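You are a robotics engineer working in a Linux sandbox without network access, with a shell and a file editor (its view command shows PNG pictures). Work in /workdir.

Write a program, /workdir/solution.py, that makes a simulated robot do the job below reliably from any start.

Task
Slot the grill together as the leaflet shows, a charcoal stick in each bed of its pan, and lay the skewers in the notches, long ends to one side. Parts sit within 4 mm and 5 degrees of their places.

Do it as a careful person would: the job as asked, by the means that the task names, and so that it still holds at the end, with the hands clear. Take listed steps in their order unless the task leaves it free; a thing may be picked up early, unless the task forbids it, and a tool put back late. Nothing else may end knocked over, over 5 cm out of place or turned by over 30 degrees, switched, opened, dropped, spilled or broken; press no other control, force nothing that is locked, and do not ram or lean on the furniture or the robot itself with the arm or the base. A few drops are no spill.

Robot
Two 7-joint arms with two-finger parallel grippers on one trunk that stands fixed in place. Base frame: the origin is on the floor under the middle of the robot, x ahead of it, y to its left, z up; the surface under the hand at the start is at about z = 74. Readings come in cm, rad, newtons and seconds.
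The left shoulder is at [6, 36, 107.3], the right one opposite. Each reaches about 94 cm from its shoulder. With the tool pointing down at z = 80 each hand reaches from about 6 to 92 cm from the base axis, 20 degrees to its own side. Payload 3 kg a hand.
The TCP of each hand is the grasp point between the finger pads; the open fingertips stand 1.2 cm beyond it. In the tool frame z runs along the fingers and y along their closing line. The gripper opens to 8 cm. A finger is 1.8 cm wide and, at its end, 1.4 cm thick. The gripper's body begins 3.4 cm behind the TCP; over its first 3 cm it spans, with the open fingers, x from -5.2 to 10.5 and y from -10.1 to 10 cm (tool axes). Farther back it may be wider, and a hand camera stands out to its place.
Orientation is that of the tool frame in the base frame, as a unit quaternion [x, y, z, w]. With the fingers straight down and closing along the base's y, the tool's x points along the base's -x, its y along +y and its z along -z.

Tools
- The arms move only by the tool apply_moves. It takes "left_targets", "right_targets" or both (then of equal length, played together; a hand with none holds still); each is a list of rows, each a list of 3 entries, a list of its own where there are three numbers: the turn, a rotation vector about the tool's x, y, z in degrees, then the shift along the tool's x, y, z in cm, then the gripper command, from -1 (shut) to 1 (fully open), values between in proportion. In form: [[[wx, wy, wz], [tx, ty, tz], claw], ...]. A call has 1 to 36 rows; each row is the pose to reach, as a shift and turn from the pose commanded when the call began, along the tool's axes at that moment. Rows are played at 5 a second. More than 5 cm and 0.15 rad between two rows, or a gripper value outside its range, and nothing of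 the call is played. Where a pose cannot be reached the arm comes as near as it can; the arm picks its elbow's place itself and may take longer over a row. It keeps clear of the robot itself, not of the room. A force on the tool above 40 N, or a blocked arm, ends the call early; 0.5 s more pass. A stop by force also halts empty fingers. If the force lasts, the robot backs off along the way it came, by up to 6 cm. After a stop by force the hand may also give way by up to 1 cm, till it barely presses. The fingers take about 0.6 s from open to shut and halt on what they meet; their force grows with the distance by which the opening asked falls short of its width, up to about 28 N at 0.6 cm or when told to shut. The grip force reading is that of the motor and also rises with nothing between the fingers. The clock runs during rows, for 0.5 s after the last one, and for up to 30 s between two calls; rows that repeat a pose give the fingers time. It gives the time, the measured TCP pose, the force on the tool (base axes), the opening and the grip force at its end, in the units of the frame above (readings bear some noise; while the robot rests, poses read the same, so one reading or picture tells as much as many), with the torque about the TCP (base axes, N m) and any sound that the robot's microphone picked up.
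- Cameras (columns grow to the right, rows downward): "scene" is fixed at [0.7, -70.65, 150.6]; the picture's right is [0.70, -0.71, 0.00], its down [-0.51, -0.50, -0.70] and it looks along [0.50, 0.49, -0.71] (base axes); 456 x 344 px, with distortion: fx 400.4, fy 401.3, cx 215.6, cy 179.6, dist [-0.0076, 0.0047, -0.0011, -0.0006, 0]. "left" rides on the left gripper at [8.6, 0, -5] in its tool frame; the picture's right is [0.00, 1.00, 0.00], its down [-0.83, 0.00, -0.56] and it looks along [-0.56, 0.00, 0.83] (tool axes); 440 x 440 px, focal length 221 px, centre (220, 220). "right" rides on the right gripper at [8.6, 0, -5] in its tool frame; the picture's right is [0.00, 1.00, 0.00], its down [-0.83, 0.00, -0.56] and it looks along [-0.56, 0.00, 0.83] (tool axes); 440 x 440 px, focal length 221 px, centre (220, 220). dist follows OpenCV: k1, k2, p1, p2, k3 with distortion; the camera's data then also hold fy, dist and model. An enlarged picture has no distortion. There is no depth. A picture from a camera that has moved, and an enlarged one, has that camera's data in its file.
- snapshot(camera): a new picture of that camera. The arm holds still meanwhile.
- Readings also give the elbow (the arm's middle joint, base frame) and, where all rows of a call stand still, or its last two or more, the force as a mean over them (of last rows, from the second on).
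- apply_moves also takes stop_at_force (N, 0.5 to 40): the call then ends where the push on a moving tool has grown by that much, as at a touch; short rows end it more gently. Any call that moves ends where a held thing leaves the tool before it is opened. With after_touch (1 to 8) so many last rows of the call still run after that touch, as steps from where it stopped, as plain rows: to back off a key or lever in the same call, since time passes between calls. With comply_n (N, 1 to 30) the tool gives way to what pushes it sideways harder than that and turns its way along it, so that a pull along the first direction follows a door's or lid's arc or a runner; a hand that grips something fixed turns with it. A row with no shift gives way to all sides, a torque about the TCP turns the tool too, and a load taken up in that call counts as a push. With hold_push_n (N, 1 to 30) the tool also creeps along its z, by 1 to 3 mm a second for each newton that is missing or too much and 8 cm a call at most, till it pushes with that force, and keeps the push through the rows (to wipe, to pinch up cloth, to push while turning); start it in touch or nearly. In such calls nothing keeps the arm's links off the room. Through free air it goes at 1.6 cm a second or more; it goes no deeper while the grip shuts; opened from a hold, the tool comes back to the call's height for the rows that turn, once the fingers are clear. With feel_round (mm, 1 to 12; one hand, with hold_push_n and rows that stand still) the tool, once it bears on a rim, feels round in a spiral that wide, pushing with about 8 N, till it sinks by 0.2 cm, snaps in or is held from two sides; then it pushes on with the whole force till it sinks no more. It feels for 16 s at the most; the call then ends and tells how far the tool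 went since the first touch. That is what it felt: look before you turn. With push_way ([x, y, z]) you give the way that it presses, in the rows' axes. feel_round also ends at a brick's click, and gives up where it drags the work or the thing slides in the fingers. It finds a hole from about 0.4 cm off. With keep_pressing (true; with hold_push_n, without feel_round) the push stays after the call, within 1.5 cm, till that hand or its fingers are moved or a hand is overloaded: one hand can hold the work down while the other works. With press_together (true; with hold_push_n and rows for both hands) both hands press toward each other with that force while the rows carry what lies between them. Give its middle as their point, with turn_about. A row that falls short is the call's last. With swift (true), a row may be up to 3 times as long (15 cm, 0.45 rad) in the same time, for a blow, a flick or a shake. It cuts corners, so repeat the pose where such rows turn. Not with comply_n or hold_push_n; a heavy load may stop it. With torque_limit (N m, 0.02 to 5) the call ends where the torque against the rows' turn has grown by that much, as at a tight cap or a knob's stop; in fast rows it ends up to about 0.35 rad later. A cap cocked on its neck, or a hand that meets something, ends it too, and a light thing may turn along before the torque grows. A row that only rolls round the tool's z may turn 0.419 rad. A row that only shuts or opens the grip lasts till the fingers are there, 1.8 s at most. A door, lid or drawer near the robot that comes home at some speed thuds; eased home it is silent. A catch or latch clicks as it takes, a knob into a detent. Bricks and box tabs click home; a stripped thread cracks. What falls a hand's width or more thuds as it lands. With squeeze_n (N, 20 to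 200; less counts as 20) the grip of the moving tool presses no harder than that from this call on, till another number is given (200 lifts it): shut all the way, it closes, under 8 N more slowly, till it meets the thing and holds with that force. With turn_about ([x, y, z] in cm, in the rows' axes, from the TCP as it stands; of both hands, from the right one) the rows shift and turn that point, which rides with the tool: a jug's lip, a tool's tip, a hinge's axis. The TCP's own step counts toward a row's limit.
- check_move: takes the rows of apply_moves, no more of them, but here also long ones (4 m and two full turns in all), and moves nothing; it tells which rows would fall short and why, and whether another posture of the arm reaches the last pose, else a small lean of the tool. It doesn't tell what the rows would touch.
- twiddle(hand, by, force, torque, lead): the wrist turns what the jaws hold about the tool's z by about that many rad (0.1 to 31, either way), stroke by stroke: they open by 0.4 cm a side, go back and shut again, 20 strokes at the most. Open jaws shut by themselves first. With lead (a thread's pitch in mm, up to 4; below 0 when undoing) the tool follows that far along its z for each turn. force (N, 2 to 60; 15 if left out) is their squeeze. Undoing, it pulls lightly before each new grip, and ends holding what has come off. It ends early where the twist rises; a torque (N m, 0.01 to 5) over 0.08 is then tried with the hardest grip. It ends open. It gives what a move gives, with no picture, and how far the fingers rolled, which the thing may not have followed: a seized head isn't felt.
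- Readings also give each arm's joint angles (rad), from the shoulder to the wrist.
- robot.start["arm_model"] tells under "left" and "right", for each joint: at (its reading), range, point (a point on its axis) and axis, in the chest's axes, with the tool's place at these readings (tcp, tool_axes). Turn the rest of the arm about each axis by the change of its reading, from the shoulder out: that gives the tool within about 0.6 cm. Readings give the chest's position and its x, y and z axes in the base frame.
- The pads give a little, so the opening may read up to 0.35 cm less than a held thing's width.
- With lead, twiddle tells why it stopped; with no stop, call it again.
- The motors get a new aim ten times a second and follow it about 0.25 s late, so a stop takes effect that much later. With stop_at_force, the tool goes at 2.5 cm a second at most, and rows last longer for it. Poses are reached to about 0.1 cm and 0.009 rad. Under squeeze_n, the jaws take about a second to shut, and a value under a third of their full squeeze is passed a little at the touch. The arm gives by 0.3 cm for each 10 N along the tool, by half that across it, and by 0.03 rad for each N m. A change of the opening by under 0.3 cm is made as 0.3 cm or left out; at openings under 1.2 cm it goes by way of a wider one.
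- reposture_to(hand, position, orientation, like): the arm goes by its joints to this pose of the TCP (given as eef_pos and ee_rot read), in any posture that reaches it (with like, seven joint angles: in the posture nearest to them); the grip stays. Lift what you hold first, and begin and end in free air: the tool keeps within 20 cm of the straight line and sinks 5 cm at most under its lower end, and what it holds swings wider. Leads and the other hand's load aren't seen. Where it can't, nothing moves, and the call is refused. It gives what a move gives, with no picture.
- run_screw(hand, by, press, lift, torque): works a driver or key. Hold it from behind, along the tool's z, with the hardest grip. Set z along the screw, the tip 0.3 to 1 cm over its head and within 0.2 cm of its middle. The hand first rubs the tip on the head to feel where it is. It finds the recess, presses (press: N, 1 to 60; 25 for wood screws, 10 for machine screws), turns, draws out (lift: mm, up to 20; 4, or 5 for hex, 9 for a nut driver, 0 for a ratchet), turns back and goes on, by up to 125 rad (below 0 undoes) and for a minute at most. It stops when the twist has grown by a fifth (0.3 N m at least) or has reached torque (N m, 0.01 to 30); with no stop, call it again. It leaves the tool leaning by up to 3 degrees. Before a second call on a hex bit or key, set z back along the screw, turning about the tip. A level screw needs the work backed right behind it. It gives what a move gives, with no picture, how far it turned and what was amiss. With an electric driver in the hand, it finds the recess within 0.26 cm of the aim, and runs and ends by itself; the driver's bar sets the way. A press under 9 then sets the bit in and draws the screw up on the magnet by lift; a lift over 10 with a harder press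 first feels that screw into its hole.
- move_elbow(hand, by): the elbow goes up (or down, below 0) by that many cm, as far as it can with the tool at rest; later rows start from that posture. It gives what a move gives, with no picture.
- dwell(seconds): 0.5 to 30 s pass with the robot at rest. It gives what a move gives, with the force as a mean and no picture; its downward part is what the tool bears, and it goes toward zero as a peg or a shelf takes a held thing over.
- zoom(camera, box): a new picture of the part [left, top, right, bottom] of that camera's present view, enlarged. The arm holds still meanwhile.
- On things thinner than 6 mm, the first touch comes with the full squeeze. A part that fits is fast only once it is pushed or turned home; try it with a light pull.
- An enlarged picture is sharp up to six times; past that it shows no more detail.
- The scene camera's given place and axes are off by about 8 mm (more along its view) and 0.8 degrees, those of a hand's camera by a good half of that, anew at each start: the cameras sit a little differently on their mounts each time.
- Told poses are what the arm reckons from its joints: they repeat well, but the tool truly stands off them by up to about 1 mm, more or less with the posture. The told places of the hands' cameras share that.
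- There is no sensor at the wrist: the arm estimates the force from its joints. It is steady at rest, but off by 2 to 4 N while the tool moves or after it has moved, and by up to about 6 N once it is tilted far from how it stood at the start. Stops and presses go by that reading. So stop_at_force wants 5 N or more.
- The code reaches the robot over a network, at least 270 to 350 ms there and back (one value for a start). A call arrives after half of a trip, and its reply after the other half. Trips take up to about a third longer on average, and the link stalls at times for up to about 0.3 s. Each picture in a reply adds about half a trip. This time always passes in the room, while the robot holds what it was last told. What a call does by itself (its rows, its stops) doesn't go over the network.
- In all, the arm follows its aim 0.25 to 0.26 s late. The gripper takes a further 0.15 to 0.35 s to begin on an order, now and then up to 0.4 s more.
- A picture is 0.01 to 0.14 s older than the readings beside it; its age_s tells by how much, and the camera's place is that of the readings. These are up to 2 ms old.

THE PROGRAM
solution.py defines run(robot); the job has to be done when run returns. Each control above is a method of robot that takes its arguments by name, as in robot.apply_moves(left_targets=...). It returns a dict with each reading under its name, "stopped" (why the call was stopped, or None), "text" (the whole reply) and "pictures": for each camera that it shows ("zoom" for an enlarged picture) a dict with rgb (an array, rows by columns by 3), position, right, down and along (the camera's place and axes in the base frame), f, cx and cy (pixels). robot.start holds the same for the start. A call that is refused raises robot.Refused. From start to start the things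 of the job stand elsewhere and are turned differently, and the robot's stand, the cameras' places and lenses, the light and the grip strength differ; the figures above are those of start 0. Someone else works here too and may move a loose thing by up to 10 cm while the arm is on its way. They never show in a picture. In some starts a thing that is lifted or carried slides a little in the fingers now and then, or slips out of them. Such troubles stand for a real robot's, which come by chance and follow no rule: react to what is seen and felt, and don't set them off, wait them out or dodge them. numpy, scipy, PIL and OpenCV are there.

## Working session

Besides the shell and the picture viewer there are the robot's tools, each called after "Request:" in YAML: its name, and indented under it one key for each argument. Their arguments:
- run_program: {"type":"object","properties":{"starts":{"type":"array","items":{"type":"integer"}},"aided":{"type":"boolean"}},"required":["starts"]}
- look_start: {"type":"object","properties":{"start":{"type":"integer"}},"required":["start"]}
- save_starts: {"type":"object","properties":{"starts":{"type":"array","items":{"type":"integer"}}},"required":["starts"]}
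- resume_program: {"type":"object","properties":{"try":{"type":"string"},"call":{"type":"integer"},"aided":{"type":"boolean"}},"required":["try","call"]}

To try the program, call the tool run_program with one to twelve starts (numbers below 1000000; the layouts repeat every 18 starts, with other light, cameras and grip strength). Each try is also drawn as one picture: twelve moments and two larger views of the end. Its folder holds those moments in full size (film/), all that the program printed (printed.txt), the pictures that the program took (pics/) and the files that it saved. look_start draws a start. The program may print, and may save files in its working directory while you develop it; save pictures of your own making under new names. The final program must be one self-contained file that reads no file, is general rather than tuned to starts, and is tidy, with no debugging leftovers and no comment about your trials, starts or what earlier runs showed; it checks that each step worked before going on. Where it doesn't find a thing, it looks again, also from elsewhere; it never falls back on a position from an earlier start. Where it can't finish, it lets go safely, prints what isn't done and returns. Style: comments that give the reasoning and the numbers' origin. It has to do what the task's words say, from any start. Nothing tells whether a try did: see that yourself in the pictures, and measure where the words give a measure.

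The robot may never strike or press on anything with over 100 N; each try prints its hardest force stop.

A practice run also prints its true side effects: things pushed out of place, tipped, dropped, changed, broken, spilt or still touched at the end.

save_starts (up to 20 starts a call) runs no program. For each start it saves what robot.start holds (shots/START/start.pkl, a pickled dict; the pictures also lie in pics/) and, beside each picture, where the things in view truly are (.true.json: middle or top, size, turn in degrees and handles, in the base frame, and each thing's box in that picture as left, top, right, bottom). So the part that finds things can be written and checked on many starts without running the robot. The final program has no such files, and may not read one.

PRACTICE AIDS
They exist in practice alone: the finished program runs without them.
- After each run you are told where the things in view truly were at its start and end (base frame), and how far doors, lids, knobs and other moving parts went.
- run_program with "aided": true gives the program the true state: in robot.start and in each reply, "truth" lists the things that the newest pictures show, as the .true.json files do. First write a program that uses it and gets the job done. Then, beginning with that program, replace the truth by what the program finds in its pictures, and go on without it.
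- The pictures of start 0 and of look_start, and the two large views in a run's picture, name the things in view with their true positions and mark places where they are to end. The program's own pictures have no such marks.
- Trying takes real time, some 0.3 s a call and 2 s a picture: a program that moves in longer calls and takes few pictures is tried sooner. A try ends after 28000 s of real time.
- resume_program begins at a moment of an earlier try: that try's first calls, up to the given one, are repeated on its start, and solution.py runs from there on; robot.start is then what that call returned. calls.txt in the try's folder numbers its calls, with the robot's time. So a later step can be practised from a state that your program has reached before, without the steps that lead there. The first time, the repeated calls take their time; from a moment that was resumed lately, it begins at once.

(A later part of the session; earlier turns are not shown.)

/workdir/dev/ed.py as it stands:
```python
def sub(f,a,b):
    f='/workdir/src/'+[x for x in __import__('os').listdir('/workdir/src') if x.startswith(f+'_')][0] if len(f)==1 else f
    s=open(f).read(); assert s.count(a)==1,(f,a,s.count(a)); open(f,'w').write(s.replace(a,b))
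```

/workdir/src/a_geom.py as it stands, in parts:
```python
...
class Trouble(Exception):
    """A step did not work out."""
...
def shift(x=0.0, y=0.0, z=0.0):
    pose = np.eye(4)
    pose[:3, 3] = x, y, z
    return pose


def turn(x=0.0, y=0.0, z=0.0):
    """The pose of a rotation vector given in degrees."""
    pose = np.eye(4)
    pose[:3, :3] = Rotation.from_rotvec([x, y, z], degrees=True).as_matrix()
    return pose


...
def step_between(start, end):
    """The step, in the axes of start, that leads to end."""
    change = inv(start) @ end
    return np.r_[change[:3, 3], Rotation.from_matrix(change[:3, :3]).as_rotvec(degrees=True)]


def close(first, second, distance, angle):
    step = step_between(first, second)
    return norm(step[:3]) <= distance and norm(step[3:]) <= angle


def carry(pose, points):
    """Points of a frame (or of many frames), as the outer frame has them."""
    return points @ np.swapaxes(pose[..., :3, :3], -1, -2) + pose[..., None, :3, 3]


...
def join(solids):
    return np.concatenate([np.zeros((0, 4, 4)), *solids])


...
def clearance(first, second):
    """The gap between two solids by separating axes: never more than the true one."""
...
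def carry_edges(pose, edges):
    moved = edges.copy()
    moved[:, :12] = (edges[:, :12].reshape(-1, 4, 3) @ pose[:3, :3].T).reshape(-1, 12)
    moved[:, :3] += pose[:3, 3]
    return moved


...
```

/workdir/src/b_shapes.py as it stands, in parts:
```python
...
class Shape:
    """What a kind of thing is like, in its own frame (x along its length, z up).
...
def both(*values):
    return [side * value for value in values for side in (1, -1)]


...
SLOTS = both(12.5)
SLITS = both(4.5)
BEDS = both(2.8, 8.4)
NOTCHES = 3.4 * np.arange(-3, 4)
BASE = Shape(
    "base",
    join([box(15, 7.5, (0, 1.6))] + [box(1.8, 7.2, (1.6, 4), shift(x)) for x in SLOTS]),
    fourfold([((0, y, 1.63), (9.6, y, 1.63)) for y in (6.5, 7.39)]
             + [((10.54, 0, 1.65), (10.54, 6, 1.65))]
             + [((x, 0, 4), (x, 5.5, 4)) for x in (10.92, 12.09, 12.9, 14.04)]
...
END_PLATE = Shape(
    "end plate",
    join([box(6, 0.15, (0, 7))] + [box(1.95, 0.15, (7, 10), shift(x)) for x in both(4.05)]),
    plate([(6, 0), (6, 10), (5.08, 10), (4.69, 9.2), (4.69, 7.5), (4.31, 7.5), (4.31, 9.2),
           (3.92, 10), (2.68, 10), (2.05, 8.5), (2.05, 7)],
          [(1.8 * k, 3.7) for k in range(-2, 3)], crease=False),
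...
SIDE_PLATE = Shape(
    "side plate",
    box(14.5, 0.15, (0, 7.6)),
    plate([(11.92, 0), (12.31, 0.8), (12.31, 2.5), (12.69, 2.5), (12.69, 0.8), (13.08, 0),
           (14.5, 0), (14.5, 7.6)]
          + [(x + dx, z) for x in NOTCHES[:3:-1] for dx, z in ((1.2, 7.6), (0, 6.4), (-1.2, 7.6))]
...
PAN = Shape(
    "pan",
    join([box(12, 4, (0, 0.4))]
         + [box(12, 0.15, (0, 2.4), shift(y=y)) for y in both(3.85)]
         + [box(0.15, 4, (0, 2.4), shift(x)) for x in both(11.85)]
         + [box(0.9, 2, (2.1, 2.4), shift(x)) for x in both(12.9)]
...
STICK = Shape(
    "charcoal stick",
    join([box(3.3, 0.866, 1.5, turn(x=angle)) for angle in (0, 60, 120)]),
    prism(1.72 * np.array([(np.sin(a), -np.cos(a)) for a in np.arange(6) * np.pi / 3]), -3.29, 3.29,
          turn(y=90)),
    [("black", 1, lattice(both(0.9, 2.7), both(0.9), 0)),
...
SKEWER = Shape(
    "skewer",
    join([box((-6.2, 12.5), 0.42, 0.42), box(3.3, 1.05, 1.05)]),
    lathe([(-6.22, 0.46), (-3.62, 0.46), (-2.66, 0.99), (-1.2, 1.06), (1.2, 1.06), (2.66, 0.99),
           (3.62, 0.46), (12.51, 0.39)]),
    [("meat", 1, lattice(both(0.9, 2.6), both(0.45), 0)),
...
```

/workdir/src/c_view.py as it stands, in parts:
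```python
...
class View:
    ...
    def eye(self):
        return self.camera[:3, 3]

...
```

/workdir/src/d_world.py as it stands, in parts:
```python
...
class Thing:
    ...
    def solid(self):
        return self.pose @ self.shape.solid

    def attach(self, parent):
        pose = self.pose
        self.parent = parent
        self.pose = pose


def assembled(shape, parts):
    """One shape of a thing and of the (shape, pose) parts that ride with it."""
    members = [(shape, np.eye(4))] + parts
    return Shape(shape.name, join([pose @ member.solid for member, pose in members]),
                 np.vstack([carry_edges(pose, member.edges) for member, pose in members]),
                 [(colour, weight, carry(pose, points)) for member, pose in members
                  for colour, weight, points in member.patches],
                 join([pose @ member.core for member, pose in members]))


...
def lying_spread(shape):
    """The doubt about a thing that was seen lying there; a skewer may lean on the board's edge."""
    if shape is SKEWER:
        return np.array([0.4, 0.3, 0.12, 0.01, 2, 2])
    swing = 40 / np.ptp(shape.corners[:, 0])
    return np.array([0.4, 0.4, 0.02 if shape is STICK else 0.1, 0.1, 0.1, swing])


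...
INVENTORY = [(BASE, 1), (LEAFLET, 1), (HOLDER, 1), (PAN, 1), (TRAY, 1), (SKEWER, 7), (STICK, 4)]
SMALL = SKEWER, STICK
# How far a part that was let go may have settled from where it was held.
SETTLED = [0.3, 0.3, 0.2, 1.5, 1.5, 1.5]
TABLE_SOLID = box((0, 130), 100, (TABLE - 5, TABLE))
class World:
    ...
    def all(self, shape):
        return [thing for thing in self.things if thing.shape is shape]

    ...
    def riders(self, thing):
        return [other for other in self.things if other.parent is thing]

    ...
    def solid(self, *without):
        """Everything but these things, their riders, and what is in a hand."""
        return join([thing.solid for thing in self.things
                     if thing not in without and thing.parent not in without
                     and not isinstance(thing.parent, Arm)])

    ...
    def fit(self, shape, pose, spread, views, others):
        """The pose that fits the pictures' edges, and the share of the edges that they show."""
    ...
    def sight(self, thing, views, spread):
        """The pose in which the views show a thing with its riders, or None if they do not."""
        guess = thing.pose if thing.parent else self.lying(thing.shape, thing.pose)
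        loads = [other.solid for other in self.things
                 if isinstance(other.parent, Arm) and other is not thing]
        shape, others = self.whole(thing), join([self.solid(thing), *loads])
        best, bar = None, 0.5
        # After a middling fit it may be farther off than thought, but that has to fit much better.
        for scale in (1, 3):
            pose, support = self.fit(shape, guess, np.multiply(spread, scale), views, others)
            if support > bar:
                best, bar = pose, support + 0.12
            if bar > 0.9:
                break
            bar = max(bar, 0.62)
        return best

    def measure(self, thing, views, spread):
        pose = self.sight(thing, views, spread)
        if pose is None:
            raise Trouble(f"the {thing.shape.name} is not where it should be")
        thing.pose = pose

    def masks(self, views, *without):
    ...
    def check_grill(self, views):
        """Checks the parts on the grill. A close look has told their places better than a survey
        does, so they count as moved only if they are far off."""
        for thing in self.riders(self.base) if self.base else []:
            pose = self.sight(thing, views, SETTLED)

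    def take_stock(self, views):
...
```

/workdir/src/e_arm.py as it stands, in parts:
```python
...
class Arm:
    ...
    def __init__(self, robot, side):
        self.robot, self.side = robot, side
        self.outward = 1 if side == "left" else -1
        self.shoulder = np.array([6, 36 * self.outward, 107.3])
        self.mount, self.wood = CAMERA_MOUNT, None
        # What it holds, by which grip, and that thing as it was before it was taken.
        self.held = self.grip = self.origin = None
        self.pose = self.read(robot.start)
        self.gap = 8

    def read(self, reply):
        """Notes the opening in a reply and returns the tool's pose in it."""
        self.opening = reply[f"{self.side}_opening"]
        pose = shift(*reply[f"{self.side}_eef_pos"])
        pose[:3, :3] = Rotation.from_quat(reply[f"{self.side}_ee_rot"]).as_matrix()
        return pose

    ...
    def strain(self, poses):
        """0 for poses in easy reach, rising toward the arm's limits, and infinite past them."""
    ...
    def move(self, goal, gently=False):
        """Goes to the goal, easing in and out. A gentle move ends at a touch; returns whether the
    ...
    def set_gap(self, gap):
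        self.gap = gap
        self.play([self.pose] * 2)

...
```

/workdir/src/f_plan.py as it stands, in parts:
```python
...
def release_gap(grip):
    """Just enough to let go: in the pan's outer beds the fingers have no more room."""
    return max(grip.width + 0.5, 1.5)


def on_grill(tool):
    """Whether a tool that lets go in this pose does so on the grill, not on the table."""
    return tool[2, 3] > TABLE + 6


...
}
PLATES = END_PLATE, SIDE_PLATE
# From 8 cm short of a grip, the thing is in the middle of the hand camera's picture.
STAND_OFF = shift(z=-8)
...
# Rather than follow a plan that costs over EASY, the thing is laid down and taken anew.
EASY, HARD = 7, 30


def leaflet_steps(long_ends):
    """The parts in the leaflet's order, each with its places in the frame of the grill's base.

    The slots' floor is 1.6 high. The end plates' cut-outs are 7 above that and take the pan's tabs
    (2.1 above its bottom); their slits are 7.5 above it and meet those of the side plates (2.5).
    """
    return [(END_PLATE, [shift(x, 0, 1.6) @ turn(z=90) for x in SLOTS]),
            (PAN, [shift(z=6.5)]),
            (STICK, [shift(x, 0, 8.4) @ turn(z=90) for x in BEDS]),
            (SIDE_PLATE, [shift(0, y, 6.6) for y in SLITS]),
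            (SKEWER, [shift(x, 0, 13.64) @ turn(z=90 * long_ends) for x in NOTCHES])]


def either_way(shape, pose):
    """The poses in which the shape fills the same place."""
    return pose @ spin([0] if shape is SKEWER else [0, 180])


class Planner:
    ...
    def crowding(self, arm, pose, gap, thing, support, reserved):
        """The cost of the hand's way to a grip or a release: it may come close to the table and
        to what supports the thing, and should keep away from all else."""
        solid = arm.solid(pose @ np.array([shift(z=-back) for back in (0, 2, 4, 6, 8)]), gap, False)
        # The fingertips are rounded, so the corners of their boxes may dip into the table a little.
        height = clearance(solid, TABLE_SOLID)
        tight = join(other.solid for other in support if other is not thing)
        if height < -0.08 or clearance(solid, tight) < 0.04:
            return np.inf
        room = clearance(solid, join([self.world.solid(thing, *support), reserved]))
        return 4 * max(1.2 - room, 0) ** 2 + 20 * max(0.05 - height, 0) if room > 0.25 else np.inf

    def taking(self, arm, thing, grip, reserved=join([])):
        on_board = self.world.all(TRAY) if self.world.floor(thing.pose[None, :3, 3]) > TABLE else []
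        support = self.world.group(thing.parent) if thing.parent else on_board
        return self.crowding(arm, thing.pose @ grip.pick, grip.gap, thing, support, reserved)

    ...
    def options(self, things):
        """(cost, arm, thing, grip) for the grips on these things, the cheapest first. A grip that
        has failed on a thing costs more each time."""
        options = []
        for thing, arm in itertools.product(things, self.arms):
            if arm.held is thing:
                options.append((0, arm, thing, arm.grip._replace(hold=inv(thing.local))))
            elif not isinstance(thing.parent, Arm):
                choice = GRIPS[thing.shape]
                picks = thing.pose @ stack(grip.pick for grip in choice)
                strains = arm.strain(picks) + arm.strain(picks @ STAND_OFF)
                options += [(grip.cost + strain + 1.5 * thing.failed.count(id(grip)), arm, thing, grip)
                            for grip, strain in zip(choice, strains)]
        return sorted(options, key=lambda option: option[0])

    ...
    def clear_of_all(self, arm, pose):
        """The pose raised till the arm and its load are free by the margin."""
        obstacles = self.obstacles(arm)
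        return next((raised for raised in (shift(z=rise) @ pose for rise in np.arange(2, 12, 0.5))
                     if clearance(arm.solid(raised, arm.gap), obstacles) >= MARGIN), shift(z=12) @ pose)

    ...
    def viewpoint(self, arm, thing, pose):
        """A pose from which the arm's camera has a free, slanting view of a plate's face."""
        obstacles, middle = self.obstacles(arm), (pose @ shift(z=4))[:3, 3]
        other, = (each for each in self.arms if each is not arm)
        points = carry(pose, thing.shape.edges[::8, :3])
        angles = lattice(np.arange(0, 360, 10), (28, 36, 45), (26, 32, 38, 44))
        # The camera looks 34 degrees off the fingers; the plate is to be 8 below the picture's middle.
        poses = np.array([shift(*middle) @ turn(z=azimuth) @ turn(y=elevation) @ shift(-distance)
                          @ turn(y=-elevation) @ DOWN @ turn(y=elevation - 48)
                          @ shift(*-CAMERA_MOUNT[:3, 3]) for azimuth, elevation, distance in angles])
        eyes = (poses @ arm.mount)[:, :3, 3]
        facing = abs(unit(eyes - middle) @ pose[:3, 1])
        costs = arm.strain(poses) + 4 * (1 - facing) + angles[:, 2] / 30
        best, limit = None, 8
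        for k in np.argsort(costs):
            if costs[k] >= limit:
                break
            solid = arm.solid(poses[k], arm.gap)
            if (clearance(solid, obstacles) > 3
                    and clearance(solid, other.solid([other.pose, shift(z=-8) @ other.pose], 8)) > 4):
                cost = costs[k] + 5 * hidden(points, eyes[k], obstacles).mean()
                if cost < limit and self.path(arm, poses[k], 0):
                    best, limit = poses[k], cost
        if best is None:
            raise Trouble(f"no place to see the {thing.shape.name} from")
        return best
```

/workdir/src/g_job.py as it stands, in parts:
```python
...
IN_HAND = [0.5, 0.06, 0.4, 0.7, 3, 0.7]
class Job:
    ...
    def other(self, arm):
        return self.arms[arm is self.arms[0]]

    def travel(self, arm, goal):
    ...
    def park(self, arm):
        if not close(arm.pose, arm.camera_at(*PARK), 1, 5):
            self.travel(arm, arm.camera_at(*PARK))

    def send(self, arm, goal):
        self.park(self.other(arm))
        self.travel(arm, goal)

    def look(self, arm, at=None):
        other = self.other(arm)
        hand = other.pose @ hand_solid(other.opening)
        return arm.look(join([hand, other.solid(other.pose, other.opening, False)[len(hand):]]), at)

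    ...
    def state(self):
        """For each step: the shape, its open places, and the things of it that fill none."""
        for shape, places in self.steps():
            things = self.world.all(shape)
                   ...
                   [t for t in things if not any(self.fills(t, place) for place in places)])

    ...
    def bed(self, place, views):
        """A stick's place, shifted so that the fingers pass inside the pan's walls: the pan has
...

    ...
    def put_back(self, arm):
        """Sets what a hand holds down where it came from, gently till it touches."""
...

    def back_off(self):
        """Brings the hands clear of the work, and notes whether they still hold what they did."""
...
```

```bash
cd /workdir && cat src/g_job.py; cat dev/wrap.py; cat dev/dry.py; cat dev/ed.py; cat dev/build.sh
```

```text
# ---------------------------------------------------------------- the job

# Camera stations for each arm (x, y toward its side, z, yaw, pitch). From the first round the
# cameras see all that the arms reach; the second looks behind what stands in their way.
PARK = 27, 66, 114, -45, 5
ROUNDS = [[(44, 30, 117, 0, 15), (64, 28, 117, 0, 15), (52, 2, 117, 0, 20), PARK],
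          [(55, 55, 115, -40, 25), (68, 40, 114, -80, 25), (62, 12, 115, 70, 25),
           (38, 15, 115, 0, 30), PARK]]
# How a thing may have slid in the fingers: in their plane, hardly out of it.
IN_HAND = [0.5, 0.06, 0.4, 0.7, 3, 0.7]


class Job:
    def __init__(self, robot):
        self.arms = [Arm(robot, side) for side in ("left", "right")]
        self.world = World()
        self.planner = Planner(self.world, self.arms)

    def other(self, arm):
        return self.arms[arm is self.arms[0]]

    def travel(self, arm, goal):
        # An empty hand passes over the height of the finished grill, in case things were moved.
        far = not arm.held and not close(arm.pose, goal, 6, 30)
        points = self.planner.path(arm, goal, TABLE + 18 * far)
        if not points:
            raise Trouble(f"the {arm.side} arm has no free way")
        for point in points:
            arm.move(point)

    def park(self, arm):
        if not close(arm.pose, arm.camera_at(*PARK), 1, 5):
            self.travel(arm, arm.camera_at(*PARK))

    def send(self, arm, goal):
        self.park(self.other(arm))
        self.travel(arm, goal)

    def look(self, arm, at=None):
        other = self.other(arm)
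        hand = other.pose @ hand_solid(other.opening)
        return arm.look(join([hand, other.solid(other.pose, other.opening, False)[len(hand):]]), at)

    def survey(self):
        views = []
        for stations in ROUNDS:
            for arm in self.arms:
                own = []
                for station in stations:
                    self.send(arm, arm.camera_at(*station))
                    if not arm.held:
                        arm.gap = 8
                        if arm.mount is CAMERA_MOUNT:
                            arm.calibrate()
                    own.append(self.look(arm))
                    if arm.held:
                        own[-1].hand = join([own[-1].hand, arm.held.solid])
                if arm.wood is None:
                    arm.wood = wood_colour(own)
                for view in own:
                    view.wood = arm.wood
                views += own
            if not self.world.take_stock(views):
                break

    def steps(self):
        base = self.world.base
        laid = [thing for thing in self.world.riders(base) if thing.shape is SKEWER]
        return leaflet_steps(np.sign(laid[0].local[1, 0]) if laid else self.planner.long_ends(base.pose))

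    def fills(self, thing, place):
        """Whether a thing sits in a place of the grill: 4 mm and 5 degrees, less what is unsure."""
        steps = (step_between(pose, thing.local) for pose in either_way(thing.shape, place))
        return thing.parent is self.world.base and any(
            max(norm(step[:2]), abs(step[2])) < 0.35 and norm(step[3:]) < 4.5 for step in steps)

    def state(self):
        """For each step: the shape, its open places, and the things of it that fill none."""
        for shape, places in self.steps():
            things = self.world.all(shape)
            yield (shape, [place for place in places if not any(self.fills(t, place) for t in things)],
                   [t for t in things if not any(self.fills(t, place) for place in places)])

    def targets(self, shape, places):
        return join(either_way(shape, self.world.base.pose @ place) for place in places)

    def grill_to_come(self, shape):
        """The room that the grill will have taken by the end of this shape's step."""
        solids = []
        for part, places in self.steps():
            solids.append(swept(self.world.base.pose @ stack(places), part.solid))
            if part is shape:
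                return join(solids)

    def next_plan(self):
        """What to move next, or None when all places are filled."""
        base, planner = self.world.base, self.planner
        if base is None:
            raise Trouble("the base is not to be seen")
        if not self.world.riders(base) and (base.parent or not planner.workable(base.pose)):
            stands, costs = planner.better_stands(base)
            plan = planner.plan([base], stands, costs) if len(stands) else None
            if plan:
                return plan
        to_do = [step for step in self.state() if step[1]]
        if not to_do:
            return None
        held = [arm.held for arm in self.arms if arm.held]
        # What the growing grill would wall in is laid aside while the hand still gets at it.
        for shape, places, things in to_do[1:]:
            reserved = self.grill_to_come(shape)
            for thing in things:
                if shape not in PLATES and (thing in held or not held and planner.walled_in(thing, reserved)):
                    plan = planner.detour(thing, self.targets(shape, places), reserved)
                    if plan:
                        return plan
        shape, places, things = to_do[0]
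        things = [thing for thing in things if thing in held] or things
        if not things:
            raise Trouble(f"no {shape.name} is to be seen")
        # The farthest place gets the first choice among the parts.
        middle = np.mean([thing.pose[:3, 3] for thing in things], 0)
        places.sort(key=lambda place: -norm((base.pose @ place)[:3, 3] - middle))
        plans = itertools.chain(
            (planner.plan(things, self.targets(shape, [place]), limit=EASY) for place in places),
            (planner.detour(thing, self.targets(shape, places), self.grill_to_come(shape))
             for thing in things if shape not in PLATES),
            (planner.plan(things, self.targets(shape, [place])) for place in places))
        plan = next(filter(None, plans), None)
        if not plan:
            raise Trouble(f"there is no way to get a {shape.name} to its place")
        return plan

    def pick(self, arm, thing, grip):
        """Takes a thing after a close look; False if that look calls for another grip."""
        spread = lying_spread(thing.shape)
        if thing.shape in PLATES:
            # From over its grip the camera sees a plate edge on, so it first looks at its face.
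            self.park(self.other(arm))
            self.travel(arm, self.planner.viewpoint(arm, thing, thing.pose))
            views = [self.look(arm, carry(thing.pose, thing.shape.corners * 1.3))]
            self.world.measure(thing.parent or thing, views, spread)
            self.world.measure(thing, views, [0.3, 0.1, 0.1, 1, 0.5, 0.5])
            spread = [0.05, 0.25, 0.05, 1, 0.1, 1]
        arm.gap = grip.gap
        self.send(arm, thing.pose @ grip.pick @ STAND_OFF)
        self.world.measure(thing, [self.look(arm)], spread)
        goal = thing.pose @ grip.pick
        if not np.isfinite(self.planner.taking(arm, thing, grip) + arm.strain(goal)):
            return False
        thing.failed.append(id(grip))
        arm.move(goal @ shift(z=-6))
        if not arm.move(goal, gently=True):
            raise Trouble(f"the hand met something on its way to the {thing.shape.name}")
        arm.set_gap(0)
        if abs(arm.opening - grip.width) > 0.12 + 0.15 * grip.width:
            arm.set_gap(grip.gap)
            raise Trouble(f"the fingers missed the {thing.shape.name}")
        thing.failed.pop()
        arm.held, arm.grip, arm.origin = thing, grip, Thing(thing.shape, thing.pose, thing.parent)
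        thing.parent, thing.local = arm, inv(grip.hold)
        arm.move(self.planner.clear_of_all(arm, arm.pose))
        return True

    def watch(self, arm, thing):
        """The other hand's view of a plate at the grill, brought into line with the grill as the
        working hand has measured it, which cancels the difference between the two arms."""
        base = self.world.base
        view = self.look(self.other(arm), carry(thing.pose, thing.shape.corners * 1.3 + [0, 0, -3]))
        seen = self.world.sight(base, [view], [0.2, 0.2, 0.1, 0.1, 0.1, 0.3])
        if seen is None:
            raise Trouble("the base is not where it should be")
        view.camera = base.pose @ inv(seen) @ view.camera
        return view

    def bed(self, place, views):
        """A stick's place, shifted so that the fingers pass inside the pan's walls: the pan has
        3 mm of play along its length, and the outer beds leave a finger just 2 mm."""
        pan, = self.world.all(PAN)
        self.world.measure(pan, views, SETTLED)
        x, y = pan.local[:2, 3]
        return shift(np.clip(place[0, 3], x - 8.35, x + 8.35) - place[0, 3], y / 2) @ place

    def put(self, arm, target):
        thing, base, world = arm.held, self.world.base, self.world
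        seat = on_grill(target @ inv(thing.local))
        watched = seat and thing.shape in PLATES
        place = inv(base.pose) @ target
        self.send(arm, self.planner.clear_of_all(arm, target @ inv(thing.local)))
        if watched:
            self.travel(self.other(arm), self.planner.viewpoint(self.other(arm), thing, target))
        for _ in range(3):
            views = [self.look(arm)]
            if seat:
                world.measure(base, views, lying_spread(BASE))
                target = base.pose @ (self.bed(place, views) if thing.shape is STICK else place)
            world.measure(thing, [self.watch(arm, thing)] if watched else views, IN_HAND)
            rise = shift(z=thing.pose[2, 3] - target[2, 3])
            goal = shift(z=0.03) @ target @ inv(thing.local)
            arm.move(rise @ goal)
            if arm.move(goal, gently=True):
                if seat:
                    world.measure(thing, [self.watch(arm, thing) if watched else self.look(arm)], IN_HAND)
                if close(thing.pose, target, 0.4, 3):
                    break
            arm.move(rise @ goal)
        else:
            raise Trouble(f"the {thing.shape.name} does not go home")
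        self.let_go(arm, base if seat else None)
        views = [self.look(arm)] + ([self.watch(arm, thing)] if watched else [])
        world.measure(thing, views, SETTLED if seat else lying_spread(thing.shape))

    def let_go(self, arm, parent):
        arm.held.attach(parent)
        arm.held = None
        arm.set_gap(release_gap(arm.grip))
        arm.move(arm.pose @ STAND_OFF)

    def put_back(self, arm):
        """Sets what a hand holds down where it came from, gently till it touches."""
        goal = arm.origin.pose @ inv(arm.held.local)
        self.send(arm, self.planner.clear_of_all(arm, goal))
        arm.move(goal, gently=True)
        self.let_go(arm, arm.origin.parent)

    def back_off(self):
        """Brings the hands clear of the work, and notes whether they still hold what they did."""
        for arm in self.arms:
            if arm.held:
                arm.set_gap(0)
            if arm.lost_hold():
                self.world.things.remove(arm.held)
                arm.held = None
            if arm.pose[2, 3] < TABLE + 22:
                arm.move(self.planner.clear_of_all(arm, arm.pose))

    def work(self):
        """Moves part after part. It surveys the table first, after any trouble, and to check the
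        result, and it gives up after five troubles in a row or four moves for each part."""
        troubles = moves = 0
        while troubles < 5 and moves < 64:
            try:
                self.back_off()
                for arm in self.arms:
                    # A new grip may help; but a plate goes back into its holder only at need.
                    if arm.held and troubles > (3 if arm.held.shape in PLATES else 1):
                        self.put_back(arm)
                self.survey()
                surveyed = moves
                while moves < 64 and (plan := self.next_plan()):
                    moves += 1
                    if plan.arm.held or self.pick(plan.arm, plan.thing, plan.grip):
                        self.put(plan.arm, plan.target)
                        troubles = 0
                if moves == surveyed:
                    return
            except Trouble as trouble:
                print(f"Trouble: {trouble}.")
                troubles += 1

    def finish(self):
        """Leaves the hands empty and out of the way, and tells what is not done."""
        try:
            self.back_off()
            for arm in self.arms:
                if arm.held:
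                    self.put_back(arm)
                self.park(arm)
        except Trouble as trouble:
            print(f"The hands are not clear: {trouble}.")
        if self.world.base is None:
            print("Not done: the grill's base was not found.")
            return
        undone = [f"{len(places)} x {shape.name}" for shape, places, _ in self.state() if places]
        print(f"Not done: {', '.join(undone)}." if undone else "The grill is built and laid.")


def run(robot):
    job = Job(robot)
    try:
        job.work()
    finally:
        job.finish()


# ================================================================ development wrapper
import pickle, time, traceback
np.set_printoptions(precision=2, suppress=True, linewidth=200)
_LOG = []
_STATE = {"t": 0, "n": 0, "truth": None, "file": None}
def _log(*a):
    line = " ".join(str(x) for x in a)
    _LOG.append(line)
    if _STATE["file"]: print("#%d t%.0f" % (_STATE["n"], _STATE["t"]), line, file=_STATE["file"], flush=True)
def _p(pose): return "%s y%.1f" % (pose[:3, 3], heading(pose[:3, 0]))
_NAMES = {"base": "grill base", "end plate": "grill end plate", "side plate": "notched side plate", "pan": "charcoal pan", "charcoal stick": "charcoal stick", "skewer": "pork skewer"}
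_MID = {"base": (0, 0, 2), "end plate": (0, 0, 5), "side plate": (0, 0, 3.8), "pan": (0, 0, 1.2), "charcoal stick": (0, 0, 0), "skewer": (3.15, 0, 0)}
def _err(name, pose):
    T = _STATE["truth"]
    if not T or name not in _NAMES: return ""
    mid = carry(pose, np.array([_MID[name]], float))[0]
    c = [np.array(t.get("middle", t.get("centre", t.get("position", [0, 0, 0]))), float) for t in T if t.get("name") == _NAMES[name]]
    return "err %s" % (mid - min(c, key=lambda x: norm(x - mid))) if c else ""
class _Rec:
    def __init__(s, robot):
        s.r, s.calls, s.start, s.Refused = robot, [], robot.start, robot.Refused
    def __getattr__(s, name):
        def call(**kw):
            r = getattr(s.r, name)(**kw)
            s.calls.append((name, kw, r))
            _STATE["n"] += 1; _STATE["t"] = r.get("time", _STATE["t"])
            if r.get("truth") and r.get("pictures"): _STATE["truth"] = r["truth"]
            if "left_eef_pos" in r: _STATE["last"] = r
            extra = [l for l in r["text"].split("\n") if not l.startswith(("left_", "right_", "chest", "time", "left joints", "right joints", "truth"))]
            if name == "apply_moves" and (r["stopped"] or extra): _log("   REPLY", r["stopped"], [e[:200] for e in extra if e != r["stopped"]])
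            return r
        return call
def _wrap(cls, name, after):
    f = getattr(cls, name)
    def g(s, *a, **k):
        t = time.process_time(); r = f(s, *a, **k); after(s, r, time.process_time() - t, *a, **k); return r
    setattr(cls, name, g)
def _after_play(s, r, dt, poses, **k):
    L = _STATE["last"]; m = s.read(L); d = step_between(poses[-1], m)
    _log("  play", s.side[0], len(poses), _p(poses[-1]), "off %.2f %.1f" % (norm(d[:3]), norm(d[3:])), "op", s.opening, "F", L[s.side + "_contact_force"],
         "elb", (np.array(L[s.side + "_elbow"]) - s.joints(m)[1]).round(0), "gentle" if k else "")
_wrap(Arm, "play", _after_play)
_wrap(World, "fit", lambda s, r, dt, shape, pose, spread, views, others: _log(" fit", shape.name, len(views), _p(r[0]), "step", step_between(pose, r[0]), "sup %.2f" % r[1], _err(shape.name, r[0])))
_FITS, _VIEWS = [], {}
def _keep(s, r, dt, shape, pose, spread, views, others):
    for v in views: _VIEWS.setdefault(id(v), (v, dict(rgb=v.rgb.astype(np.uint8), f=v.focal, centre=v.centre, camera=v.camera.copy(), hand=v.hand, wood=v.wood)))
    _FITS.append(dict(n=_STATE["n"], name=shape.name, guess=pose, spread=spread, views=[_VIEWS[id(v)][1] for v in views], others=others, pose=r[0], support=r[1], truth=_STATE["truth"],
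        things=[(t.shape.name, t.pose) for t in s.things]))
_wrap(World, "fit", _keep)
_wrap(World, "search", lambda s, r, dt, shape, *a: _log("search", shape.name, "none" if r is None else _p(r), "%.1fs" % dt))
_wrap(Arm, "calibrate", lambda s, r, dt: _log("mount", s.side, step_between(CAMERA_MOUNT, s.mount)))
_wrap(Job, "next_plan", lambda s, r, dt: _log("PLAN", r and "%s %s cost %.1f from %s to %s grip %s" % (r.arm.side, r.thing.shape.name, r.cost, _p(r.thing.pose), _p(r.target), step_between(DOWN, r.grip.pick)), "%.1fs" % dt))
def _tinit(s, *a):
    Exception.__init__(s, *a); _log("TROUBLE", *a); print("#%d" % _STATE["n"], end=" ")
Trouble.__init__ = _tinit
_run = run
def run(robot):
    _STATE["file"] = open("log.txt", "w"); rec = _Rec(robot); t = time.process_time()
    try:
        _run(rec)
    except Exception:
        _log(traceback.format_exc()); print(traceback.format_exc()[-600:])
    finally:
        pickle.dump((robot.start, rec.calls), open("rec.pkl", "wb")); pickle.dump(_FITS, open("fits.pkl", "wb"))
        print("calls", len(rec.calls), "time %.0f cpu %.0f" % (_STATE["t"], time.process_time() - t))
import sys
exec(open('/workdir/dev/core.py').read())
SH={s.name:s for s in (BASE,END_PLATE,SIDE_PLATE,PAN,STICK,SKEWER,HOLDER,TRAY,LEAFLET)}
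class Fake:
    class Refused(Exception): pass
    def __init__(s,k):
        s.start=pickle.load(open(f'/workdir/shots/{k}/start.pkl','rb')); s.st=dict(s.start); s.P={}; s.n=0; s.rows=0; s.job=None
        for h in ('left','right'):
            T=shift(*s.st[h+'_eef_pos']); T[:3,:3]=Rotation.from_quat(s.st[h+'_ee_rot']).as_matrix(); s.P[h]=T
    def apply_moves(s,stop_at_force=None,**kw):
        (key,rows),=kw.items(); h=key[:-8]; assert len(rows)<=36,len(rows); s.n+=1; s.rows+=len(rows)
        prev=s.P[h]; arm=s.job.arms[h=='right']
        for w,t,c in rows:
            T=s.P[h]@steps_to_poses(list(t)+list(w)); assert close(prev,T,5,8.59),step_between(prev,T); prev=T; assert -1<=c<=1
            sp=norm(arm.joints(T)[0]-arm.shoulder)
            if not 21.3<sp<71.9: print('   SPAN',h,sp,T[:3,3])
        s.P[h]=T; s.st[h+'_eef_pos']=list(T[:3,3]); s.st[h+'_ee_rot']=list(Rotation.from_matrix(T[:3,:3]).as_quat())
        s.st[h+'_opening']=max(4*(c+1),s.width if c==-1 else 0); return dict(s.st)
def load_world(k,W):
    L=pickle.load(open(f'/workdir/dev/w{k}.pkl','rb')); holder=None
    if k==11:
        L=[e for e in L if not(e[0]=='charcoal stick')]+[(s.name,p) for s,p in true_things(k) if s is STICK]
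    for n,p in L:
        t=Thing(SH[n],p); W.things.append(t)
        if n==HOLDER.name: holder=t
        if SH[n] in PLATES: t.attach(holder)
        W.footholds=np.vstack([W.footholds,carry(p,t.shape.corners*(t.shape is not SKEWER))[:,:2]],dtype=np.float32)
def dry(k,verbose,mod=None):
    R=Fake(k); J=Job(R); R.job=J; R.width=0; load_world(k,J.world)
    if mod: mod(J)
    J.survey=lambda *a:[J.park(a) for a in J.arms]; J.look=lambda *a,**k:None; J.watch=lambda *a:None; J.world.measure=lambda *a:None
    J.inspect=lambda *a:None
    np_=J.next_plan; out=[]
    def nxt():
        t=time.time(); r=np_()
        if r:
            R.width=r.grip.width; seat=on_grill(r.target@r.grip.hold)
            out.append('%s%s%s%.0f'%(r.arm.side[0].upper(),{'base':'B','end plate':'e','side plate':'s','pan':'p','charcoal stick':'c','skewer':'k'}[r.thing.shape.name],'' if seat else '>',r.cost))
            if verbose or not seat: print('  ',out[-1],r.thing.pose[:2,3],'%.0f'%heading(r.thing.pose[:3,0]),'->',r.target[:2,3],'%.0f'%heading(r.target[:3,0]),'at',r.grip.pick[:3,3],'axis',r.grip.pick[:3,2],'%.1fs'%(time.time()-t))
        return r
    J.next_plan=nxt; t=time.time(); J.work(); J.finish()
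    print(k,' '.join(out),'calls',R.n,'rows',R.rows,'%.0fs'%(time.time()-t),flush=True)
if __name__=='__main__':
    for k in map(int,sys.argv[2:]): dry(k,sys.argv[1]=='v')
def sub(f,a,b):
    f='/workdir/src/'+[x for x in __import__('os').listdir('/workdir/src') if x.startswith(f+'_')][0] if len(f)==1 else f
    s=open(f).read(); assert s.count(a)==1,(f,a,s.count(a)); open(f,'w').write(s.replace(a,b))
#!/bin/sh
# build.sh [dev]
cd /workdir; cat src/[a-z]_*.py > solution.py
[ "$1" = dev ] && cat dev/wrap.py >> solution.py
python -m py_compile solution.py && wc -l solution.py
```

```bash
cd /workdir && cp -r src /tmp/src_before_ctx5 && cat > /tmp/e1.py <<'EOF'
exec(open('/workdir/dev/ed.py').read())
# ---- world
sub('d','''def assembled(shape, parts):
    """One shape of a thing and of the (shape, pose) parts that ride with it."""
    members = [(shape, np.eye(4))] + parts
    return Shape(shape.name, join([pose @ member.solid for member, pose in members]),
                 np.vstack([carry_edges(pose, member.edges) for member, pose in members]),
''','''def assembled(shape, parts):
    """One shape of a thing and of the (shape, pose) parts that ride with it. Only plates have so
    little play in their seats that their edges tell where the whole stands."""
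    members = [(shape, np.eye(4))] + parts
    return Shape(shape.name, join([pose @ member.solid for member, pose in members]),
                 np.vstack([carry_edges(pose, member.edges) for member, pose in members
                            if member is shape or member in PLATES]),
''')
sub('d','''    return np.array([0.4, 0.4, 0.02 if shape is STICK else 0.1, 0.1, 0.1, swing])''',
'''    return np.array([0.4, 0.4, 0.02 if shape is STICK else 0.05, 0.05, 0.05, swing])''')
sub('d','''SMALL = SKEWER, STICK
''','''SMALL = SKEWER, STICK
PLATES = END_PLATE, SIDE_PLATE
''')
sub('f','''PLATES = END_PLATE, SIDE_PLATE
''','')
sub('d','''        for scale in (1, 3):
            pose, support = self.fit(shape, guess, np.multiply(spread, scale), views, others)
''','''        for scale in (1, np.where(np.array(spread) > 0.1, 3, 1)):
            pose, support = self.fit(shape, guess, np.multiply(spread, scale), views, others)
''')
sub('d','''    def measure(self, thing, views, spread):
        pose = self.sight(thing, views, spread)
        if pose is None:
            raise Trouble(f"the {thing.shape.name} is not where it should be")
        thing.pose = pose
''','''    def expect(self, thing, views, spread):
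        pose = self.sight(thing, views, spread)
        if pose is None:
            raise Trouble(f"the {thing.shape.name} is not where it should be")
        return pose

    def measure(self, thing, views, spread):
        thing.pose = self.expect(thing, views, spread)
''')
sub('d','''        for thing in self.riders(self.base) if self.base else []:
            pose = self.sight(thing, views, SETTLED)
''','''        parts = self.riders(self.base) if self.base else []
        covered = any(part.shape is SKEWER for part in parts)
        for part in parts:
            if part.shape is SKEWER or part.shape is STICK and not covered:
                pose = self.sight(part, views, SETTLED)
                if pose is None:
                    self.things.remove(part)
                elif not close(pose, part.pose, 0.6, 6):
                    part.pose = pose
''')
sub('d','''        """Checks the parts on the grill. A close look has told their places better than a survey
        does, so they count as moved only if they are far off."""''','''        """Checks the loose parts that lie uppermost on the grill. A close look has told their
        places better than a survey does, so they count as moved only if they are far off."""''')
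# ---- planner
sub('f','''        # The fingertips are rounded, so the corners of their boxes may dip into the table a little.
        height = clearance(solid, TABLE_SOLID)
        tight = join(other.solid for other in support if other is not thing)
        if height < -0.08 or clearance(solid, tight) < 0.04:
            return np.inf
        room = clearance(solid, join([self.world.solid(thing, *support), reserved]))
        return 4 * max(1.2 - room, 0) ** 2 + 20 * max(0.05 - height, 0) if room > 0.25 else np.inf
''','''        # The fingertips are rounded, so the corners of their boxes may overlap things a little.
        near = [other.solid for other in support if other is not thing]
        play = clearance(solid, join([TABLE_SOLID, *near]))
        if play < -0.08:
            return np.inf
        room = clearance(solid, join([self.world.solid(thing, *support), reserved]))
        return 4 * max(1.2 - room, 0) ** 2 + 20 * max(0.05 - play, 0) if room > 0.25 else np.inf
''')
sub('f','''options.append((0, arm, thing, arm.grip._replace(hold=inv(thing.local))))''','''options.append((arm.grip.cost, arm, thing, arm.grip._replace(hold=inv(thing.local))))''')
sub('f','''        """A pose from which the arm's camera has a free, slanting view of a plate's face."""
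        obstacles, middle = self.obstacles(arm), (pose @ shift(z=4))[:3, 3]''','''        """A pose from which the arm's camera has a free, slanting view of a part's long side."""
        obstacles, middle = self.obstacles(arm), (pose @ shift(z=6))[:3, 3]''')
sub('f','''the plate is to be 8 below the picture's middle.''','''the part is to be 4 below the picture's middle.''')
sub('f','elevation - 48','elevation - 52')
# ---- arm
sub('e','''        # What it holds, by which grip, and that thing as it was before it was taken.''','''        # What it holds, by which grip, and the tool's pose and the thing's parent as it was taken.''')
# ---- job
s=open('/workdir/src/g_job.py').read()
a=s.index('    def steps(self):'); b=s.index('    def state(self):')
s=s[:a]+'''    def steps(self):
        """The leaflet's steps for the grill as it stands: the first skewer tells the long ends'
        side, and the beds are where the pan is, which has 3 mm of play along its length."""
        base = self.world.base
        parts = {thing.shape: thing.local for thing in self.world.riders(base)[::-1]}
        long_ends = np.sign(parts[SKEWER][1, 0]) if SKEWER in parts else self.planner.long_ends(base.pose)
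        return leaflet_steps(long_ends, parts.get(PAN, PAN_PLACE))

    def fills(self, thing, place):
        """Whether a thing sits in a place of the grill: 4 mm and 5 degrees, less what is unsure.
        Heights are seen least well, but a small part that misses its seat lies 7 mm too high."""
        steps = (step_between(pose, thing.local) for pose in either_way(thing.shape, place))
        height = 0.6 if thing.shape in SMALL else 0.35
        return thing.parent is self.world.base and any(
            norm(step[:2]) < 0.35 and abs(step[2]) < height and norm(step[3:]) < 4.5 for step in steps)

'''+s[b:]
a=s.index('    def pick(self'); b=s.index('    def back_off(self):')
s=s[:a]+'''    def face(self, arm, thing, pose):
        """Brings an empty hand's camera before the long side that a part has at this pose."""
        arm.gap = 8
        self.travel(arm, self.planner.viewpoint(arm, thing, pose))

    def close_up(self, arm, thing):
        return self.look(arm, carry(thing.pose, thing.shape.corners * 1.3 - [0, 0, 2]))

    def pick(self, arm, thing, grip):
        """Takes a thing after a close look. Returns False if the plan has to be made anew."""
        spread = lying_spread(thing.shape)
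        if thing.shape in PLATES:
            # From over its grip the camera sees a plate edge on, so it first looks at its face.
            self.park(self.other(arm))
            self.face(arm, thing, thing.pose)
            views = [self.close_up(arm, thing)]
            self.world.measure(thing.parent or thing, views, spread)
            self.world.measure(thing, views, [0.3, 0.1, 0.1, 1, 0.5, 0.5])
            spread = [0.05, 0.25, 0.05, 1, 0.1, 1]
        arm.gap = grip.gap
        self.send(arm, thing.pose @ grip.pick @ STAND_OFF)
        self.world.measure(thing, [self.look(arm)], spread)
        goal = thing.pose @ grip.pick
        thing.failed.append(id(grip))
        if not np.isfinite(self.planner.taking(arm, thing, grip) + arm.strain(goal)):
            return False
        arm.move(goal @ shift(z=-6))
        if not arm.move(goal, gently=True):
            raise Trouble(f"the hand met something on its way to the {thing.shape.name}")
        arm.set_gap(0)
        if abs(arm.opening - grip.width) > 0.12 + 0.15 * grip.width:
            arm.set_gap(grip.gap)
            raise Trouble(f"the fingers missed the {thing.shape.name}")
        # A stick that has rolled in the fingers is 3 mm narrower, and would roll again in its bed.
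        rolled = thing.shape is STICK and arm.opening < grip.width - 0.17
        if not rolled:
            thing.failed.pop()
        arm.held, arm.origin = thing, (arm.pose, thing.parent)
        arm.grip = grip._replace(cost=EASY if rolled else 0)
        thing.parent, thing.local = arm, inv(grip.hold)
        arm.move(self.planner.clear_of_all(arm, arm.pose))
        return not rolled

    def watch(self, arm, thing):
        """The other hand's view of a part at the grill, brought into line with the grill as it
        was last measured, which cancels the difference between the two arms."""
        base, view = self.world.base, self.close_up(self.other(arm), thing)
        seen = self.world.expect(base, [view], [0.2, 0.2, 0.1, 0.1, 0.1, 0.3])
        view.camera = base.pose @ inv(seen) @ view.camera
        return view

    def find_grill(self, arm, view):
        """Measures the grill under a held part. The pan hides it from the hand that holds it, and
        a stick has to meet the pan, wherever in its play that sits."""
        world, shape = self.world, arm.held.shape
        if shape is STICK:
            pan, = world.all(PAN)
            world.base.pose = world.expect(pan, [view], lying_spread(PAN)) @ inv(pan.local)
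        else:
            views = [self.look(self.other(arm)) if shape is PAN else view]
            world.measure(world.base, views, lying_spread(BASE))

    def find_load(self, arm, view=None):
        """Measures how a part sits in the fingers: a large one through the other hand's camera."""
        thing = arm.held
        view = (view or self.look(arm)) if thing.shape in SMALL else self.watch(arm, thing)
        pose = self.world.expect(thing, [view], np.maximum(IN_HAND, [0, 0.2 * (thing.shape is PAN), 0, 0, 0, 0]))
        # Seen end on, a skewer is fitted less well than it was gripped: only a clear slide counts.
        if thing.shape is not SKEWER or not close(pose, thing.pose, 0.9, 3.5):
            thing.pose = pose

    def seat(self, arm, target):
        """Sets the held part into its place in the grill, and measures how it sits there."""
        thing, base = arm.held, self.world.base
        place = inv(base.pose) @ target
        self.send(arm, self.planner.clear_of_all(arm, target @ inv(thing.local)))
        if thing.shape not in SMALL:
            self.face(self.other(arm), thing, target)
        for _ in range(3):
            view = self.look(arm)
            self.find_grill(arm, view)
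            self.find_load(arm, view)
            target = base.pose @ place
            goal = shift(z=0.03) @ target @ inv(thing.local)
            above = shift(z=thing.pose[2, 3] - target[2, 3]) @ goal
            arm.move(above)
            if arm.move(goal, gently=True):
                self.find_load(arm)
                if close(thing.pose, target, 0.4, 3):
                    break
            arm.move(above)
        else:
            raise Trouble(f"the {thing.shape.name} does not go home")
        self.let_go(arm, base)
        view = self.look(arm) if thing.shape in SMALL else self.watch(arm, thing)
        self.world.measure(thing, [view], SETTLED)
        # Its slot holds a plate more exactly than the camera measures it.
        if thing.shape in PLATES and self.fills(thing, place):
            thing.local = place

    def set_down(self, arm, goal, parent=None):
        """Lowers the hand to the goal, or till its load touches just short of it, and lets go."""
        self.send(arm, self.planner.clear_of_all(arm, shift(z=2) @ goal))
        arm.move(goal, gently=True)
        if not close(arm.pose, goal, 2, 6):
            raise Trouble(f"something lies under the {arm.held.shape.name}")
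        self.let_go(arm, parent)

    def put(self, arm, target):
        thing, goal = arm.held, target @ inv(arm.held.local)
        if on_grill(goal):
            self.seat(arm, target)
        else:
            self.set_down(arm, goal)
            self.world.measure(thing, [self.look(arm)], lying_spread(thing.shape))

    def let_go(self, arm, parent):
        arm.held.attach(parent)
        arm.held = None
        arm.set_gap(release_gap(arm.grip))
        arm.move(arm.pose @ STAND_OFF)

'''+s[b:]
open('/workdir/src/g_job.py','w').write(s)
sub('g','''                    # A new grip may help; but a plate goes back into its holder only at need.
                    if arm.held and troubles > (3 if arm.held.shape in PLATES else 1):
                        self.put_back(arm)
''','''                    # A load is not carried about for a survey, but a plate goes back into its
                    # holder only at need. If putting it back has failed, the survey comes first.
                    if arm.held and troubles in ((3,) if arm.held.shape in PLATES else (1, 3)):
                        self.set_down(arm, *arm.origin)
''')
sub('g','''                    self.put_back(arm)
                self.park(arm)''','''                    self.set_down(arm, *arm.origin)
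                self.park(arm)''')
sub('f','''def leaflet_steps(long_ends):
    """The parts in the leaflet's order, each with its places in the frame of the grill's base.

    The slots' floor is 1.6 high. The end plates' cut-outs are 7 above that and take the pan's tabs
    (2.1 above its bottom); their slits are 7.5 above it and meet those of the side plates (2.5).
    """
    return [(END_PLATE, [shift(x, 0, 1.6) @ turn(z=90) for x in SLOTS]),
            (PAN, [shift(z=6.5)]),
            (STICK, [shift(x, 0, 8.4) @ turn(z=90) for x in BEDS]),
''','''def leaflet_steps(long_ends, pan=PAN_PLACE):
    """The parts in the leaflet's order, each with its places in the frame of the grill's base.

    The slots' floor is 1.6 high. The end plates' cut-outs are 7 above that and take the pan's tabs
    (2.1 above its bottom); their slits are 7.5 above it and meet those of the side plates (2.5).
    """
    return [(END_PLATE, [shift(x, 0, 1.6) @ turn(z=90) for x in SLOTS]),
            (PAN, [PAN_PLACE]),
            (STICK, [pan @ shift(x, 0, 1.9) @ turn(z=90) for x in BEDS]),
''')
sub('f','''EASY, HARD = 7, 30
''','''EASY, HARD = 7, 30
PAN_PLACE = shift(z=6.5)
''')
sub('b','''BEDS = both(2.8, 8.4)''','''# The outer beds are at 8.4; a little farther in, the finger has more room at the pan's wall.
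BEDS = both(2.8, 8.35)''')
EOF
python /tmp/e1.py && dev/build.sh dev && cat dev/core.py | head -60
```

```text
1699 solution.py
import os; os.environ["OPENBLAS_NUM_THREADS"]="1"
import glob,pickle,json,sys,os,time
for _f in sorted(glob.glob('/workdir/src/[a-z]_*.py')): exec(compile(open(_f).read(),_f,'exec'))
from PIL import Image
UPRIGHT=turn(x=90)
np.set_printoptions(precision=2,suppress=True,linewidth=170)
def loadsv(k):
    return {e[0]:e for e in pickle.load(open(glob.glob(f'/workdir/runs/00[89]_start{k}/pics.pkl')[0],'rb'))}
def told(P):
    T=np.eye(4); u,_,vt=np.linalg.svd(np.array([P['right'],P['down'],P['along']]).T); T[:3,:3]=u@vt; T[:3,3]=P['position']; return T
def svviews(k,tags=('A','B','C','D'),hs='lr'):
    M=pickle.load(open('/workdir/dev/mounts.pkl','rb')); L=loadsv(k); V={}
    for h in hs:
        for t in tags:
            P=L[t+h][2]; tool=told(P)@inv(CAMERA_MOUNT)
            V[t+h]=View(P,tool@M[k,h],tool@hand_solid(0 if t=='B' else 8)[:7] if 'hand_solid' in globals() else join([]))
    return V
def ortho(v,T,xr,yr,res,step=1,gamma=.7):
    xs=np.arange(xr[0],xr[1],res); ys=np.arange(yr[1],yr[0],-res)
    X=np.stack([*np.meshgrid(xs,ys),np.zeros((len(ys),len(xs)))],-1)
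    uv=v.project(carry(T,X.reshape(-1,3))).reshape(len(ys),len(xs),2).astype(np.float32)
    im=cv2.remap(v.rgb,uv,None,cv2.INTER_CUBIC)
    im=(255*(np.clip(im,0,255)/255.)**gamma).astype(np.uint8); ov=im.copy()
    if step:
        gx=np.arange(np.ceil(xr[0]/step)*step,xr[1],step); gy=np.arange(np.ceil(yr[0]/step)*step,yr[1],step)
        for x in gx: u=int(round((x-xr[0])/res)); cv2.line(ov,(u,0),(u,im.shape[0]),(0,255,255),1)
        for y in gy: w=int(round((yr[1]-y)/res)); cv2.line(ov,(0,w),(im.shape[1],w),(0,255,255),1)
        im=cv2.addWeighted(im,.75,ov,.25,0)
        for x in gx: cv2.putText(im,'%g'%round(x,2),(int(round((x-xr[0])/res))+2,12),0,.35,(255,0,255),1)
        for y in gy: cv2.putText(im,'%g'%round(y,2),(2,int(round((yr[1]-y)/res))-2),0,.35,(255,0,255),1)
    return im
def truth(k):
    out=[]
    for l in open('/workdir/dev/tab.txt').read().split('== start ')[k+1].split('\n')[1:]:
        import re
        m=re.match(r'\s+([a-z ]+) (\[.*?\]) (\[.*?\]) (\S+) (\S+)',l)
        if m: out.append((m[1],np.array(eval(m[2])),float(m[4])))
    return out
def save(ims,cols,f='/workdir/pics/a.png'):
    h=max(i.shape[0] for i in ims); w=max(i.shape[1] for i in ims); W=np.zeros((h*((len(ims)+cols-1)//cols),w*cols,3),np.uint8)
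    for k,i in enumerate(ims): W[h*(k//cols):h*(k//cols)+i.shape[0],w*(k%cols):w*(k%cols)+i.shape[1]]=i
    Image.fromarray(W).save(f)
def true_things(k):
    out=[]
    for n,c,y in truth(k):
        if n=='grill base': out.append((BASE,shift(c[0],c[1],74)@turn(z=y)))
        if n=='grill end plate': out.append((END_PLATE,shift(c[0],c[1],74.8)@turn(z=y+90)))
        if n=='notched side plate': out.append((SIDE_PLATE,shift(c[0],c[1],74.8)@turn(z=y)))
        if n=='charcoal pan': out.append((PAN,shift(c[0],c[1],74)@turn(z=y)))
        if n=='charcoal stick': out.append((STICK,shift(*c)@turn(z=y+90)))
        if n=='pork skewer': out.append((SKEWER,shift(*c)@turn(z=y-90)@shift(-3.15)))
    return out
def overlay(v,items,solid=None,k=2,gamma=.7):
    im=cv2.resize((255*(np.clip(v.rgb,0,255)/255.)**gamma).astype(np.uint8),None,fx=k,fy=k,interpolation=cv2.INTER_CUBIC)
    if solid is None: solid=join([p@s.solid for s,p in items])
    for s,p in items:
        if s.edges is None: continue
        for u in v.project(carry(p,v.visible_edges(p,s.edges,solid)[:,:3])): cv2.circle(im,tuple(int(round(((a+.5)*k-.5)*8)) for a in u),6,(0,255,0),-1,cv2.LINE_AA,3)
    return im
if 'Arm' not in globals():
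```

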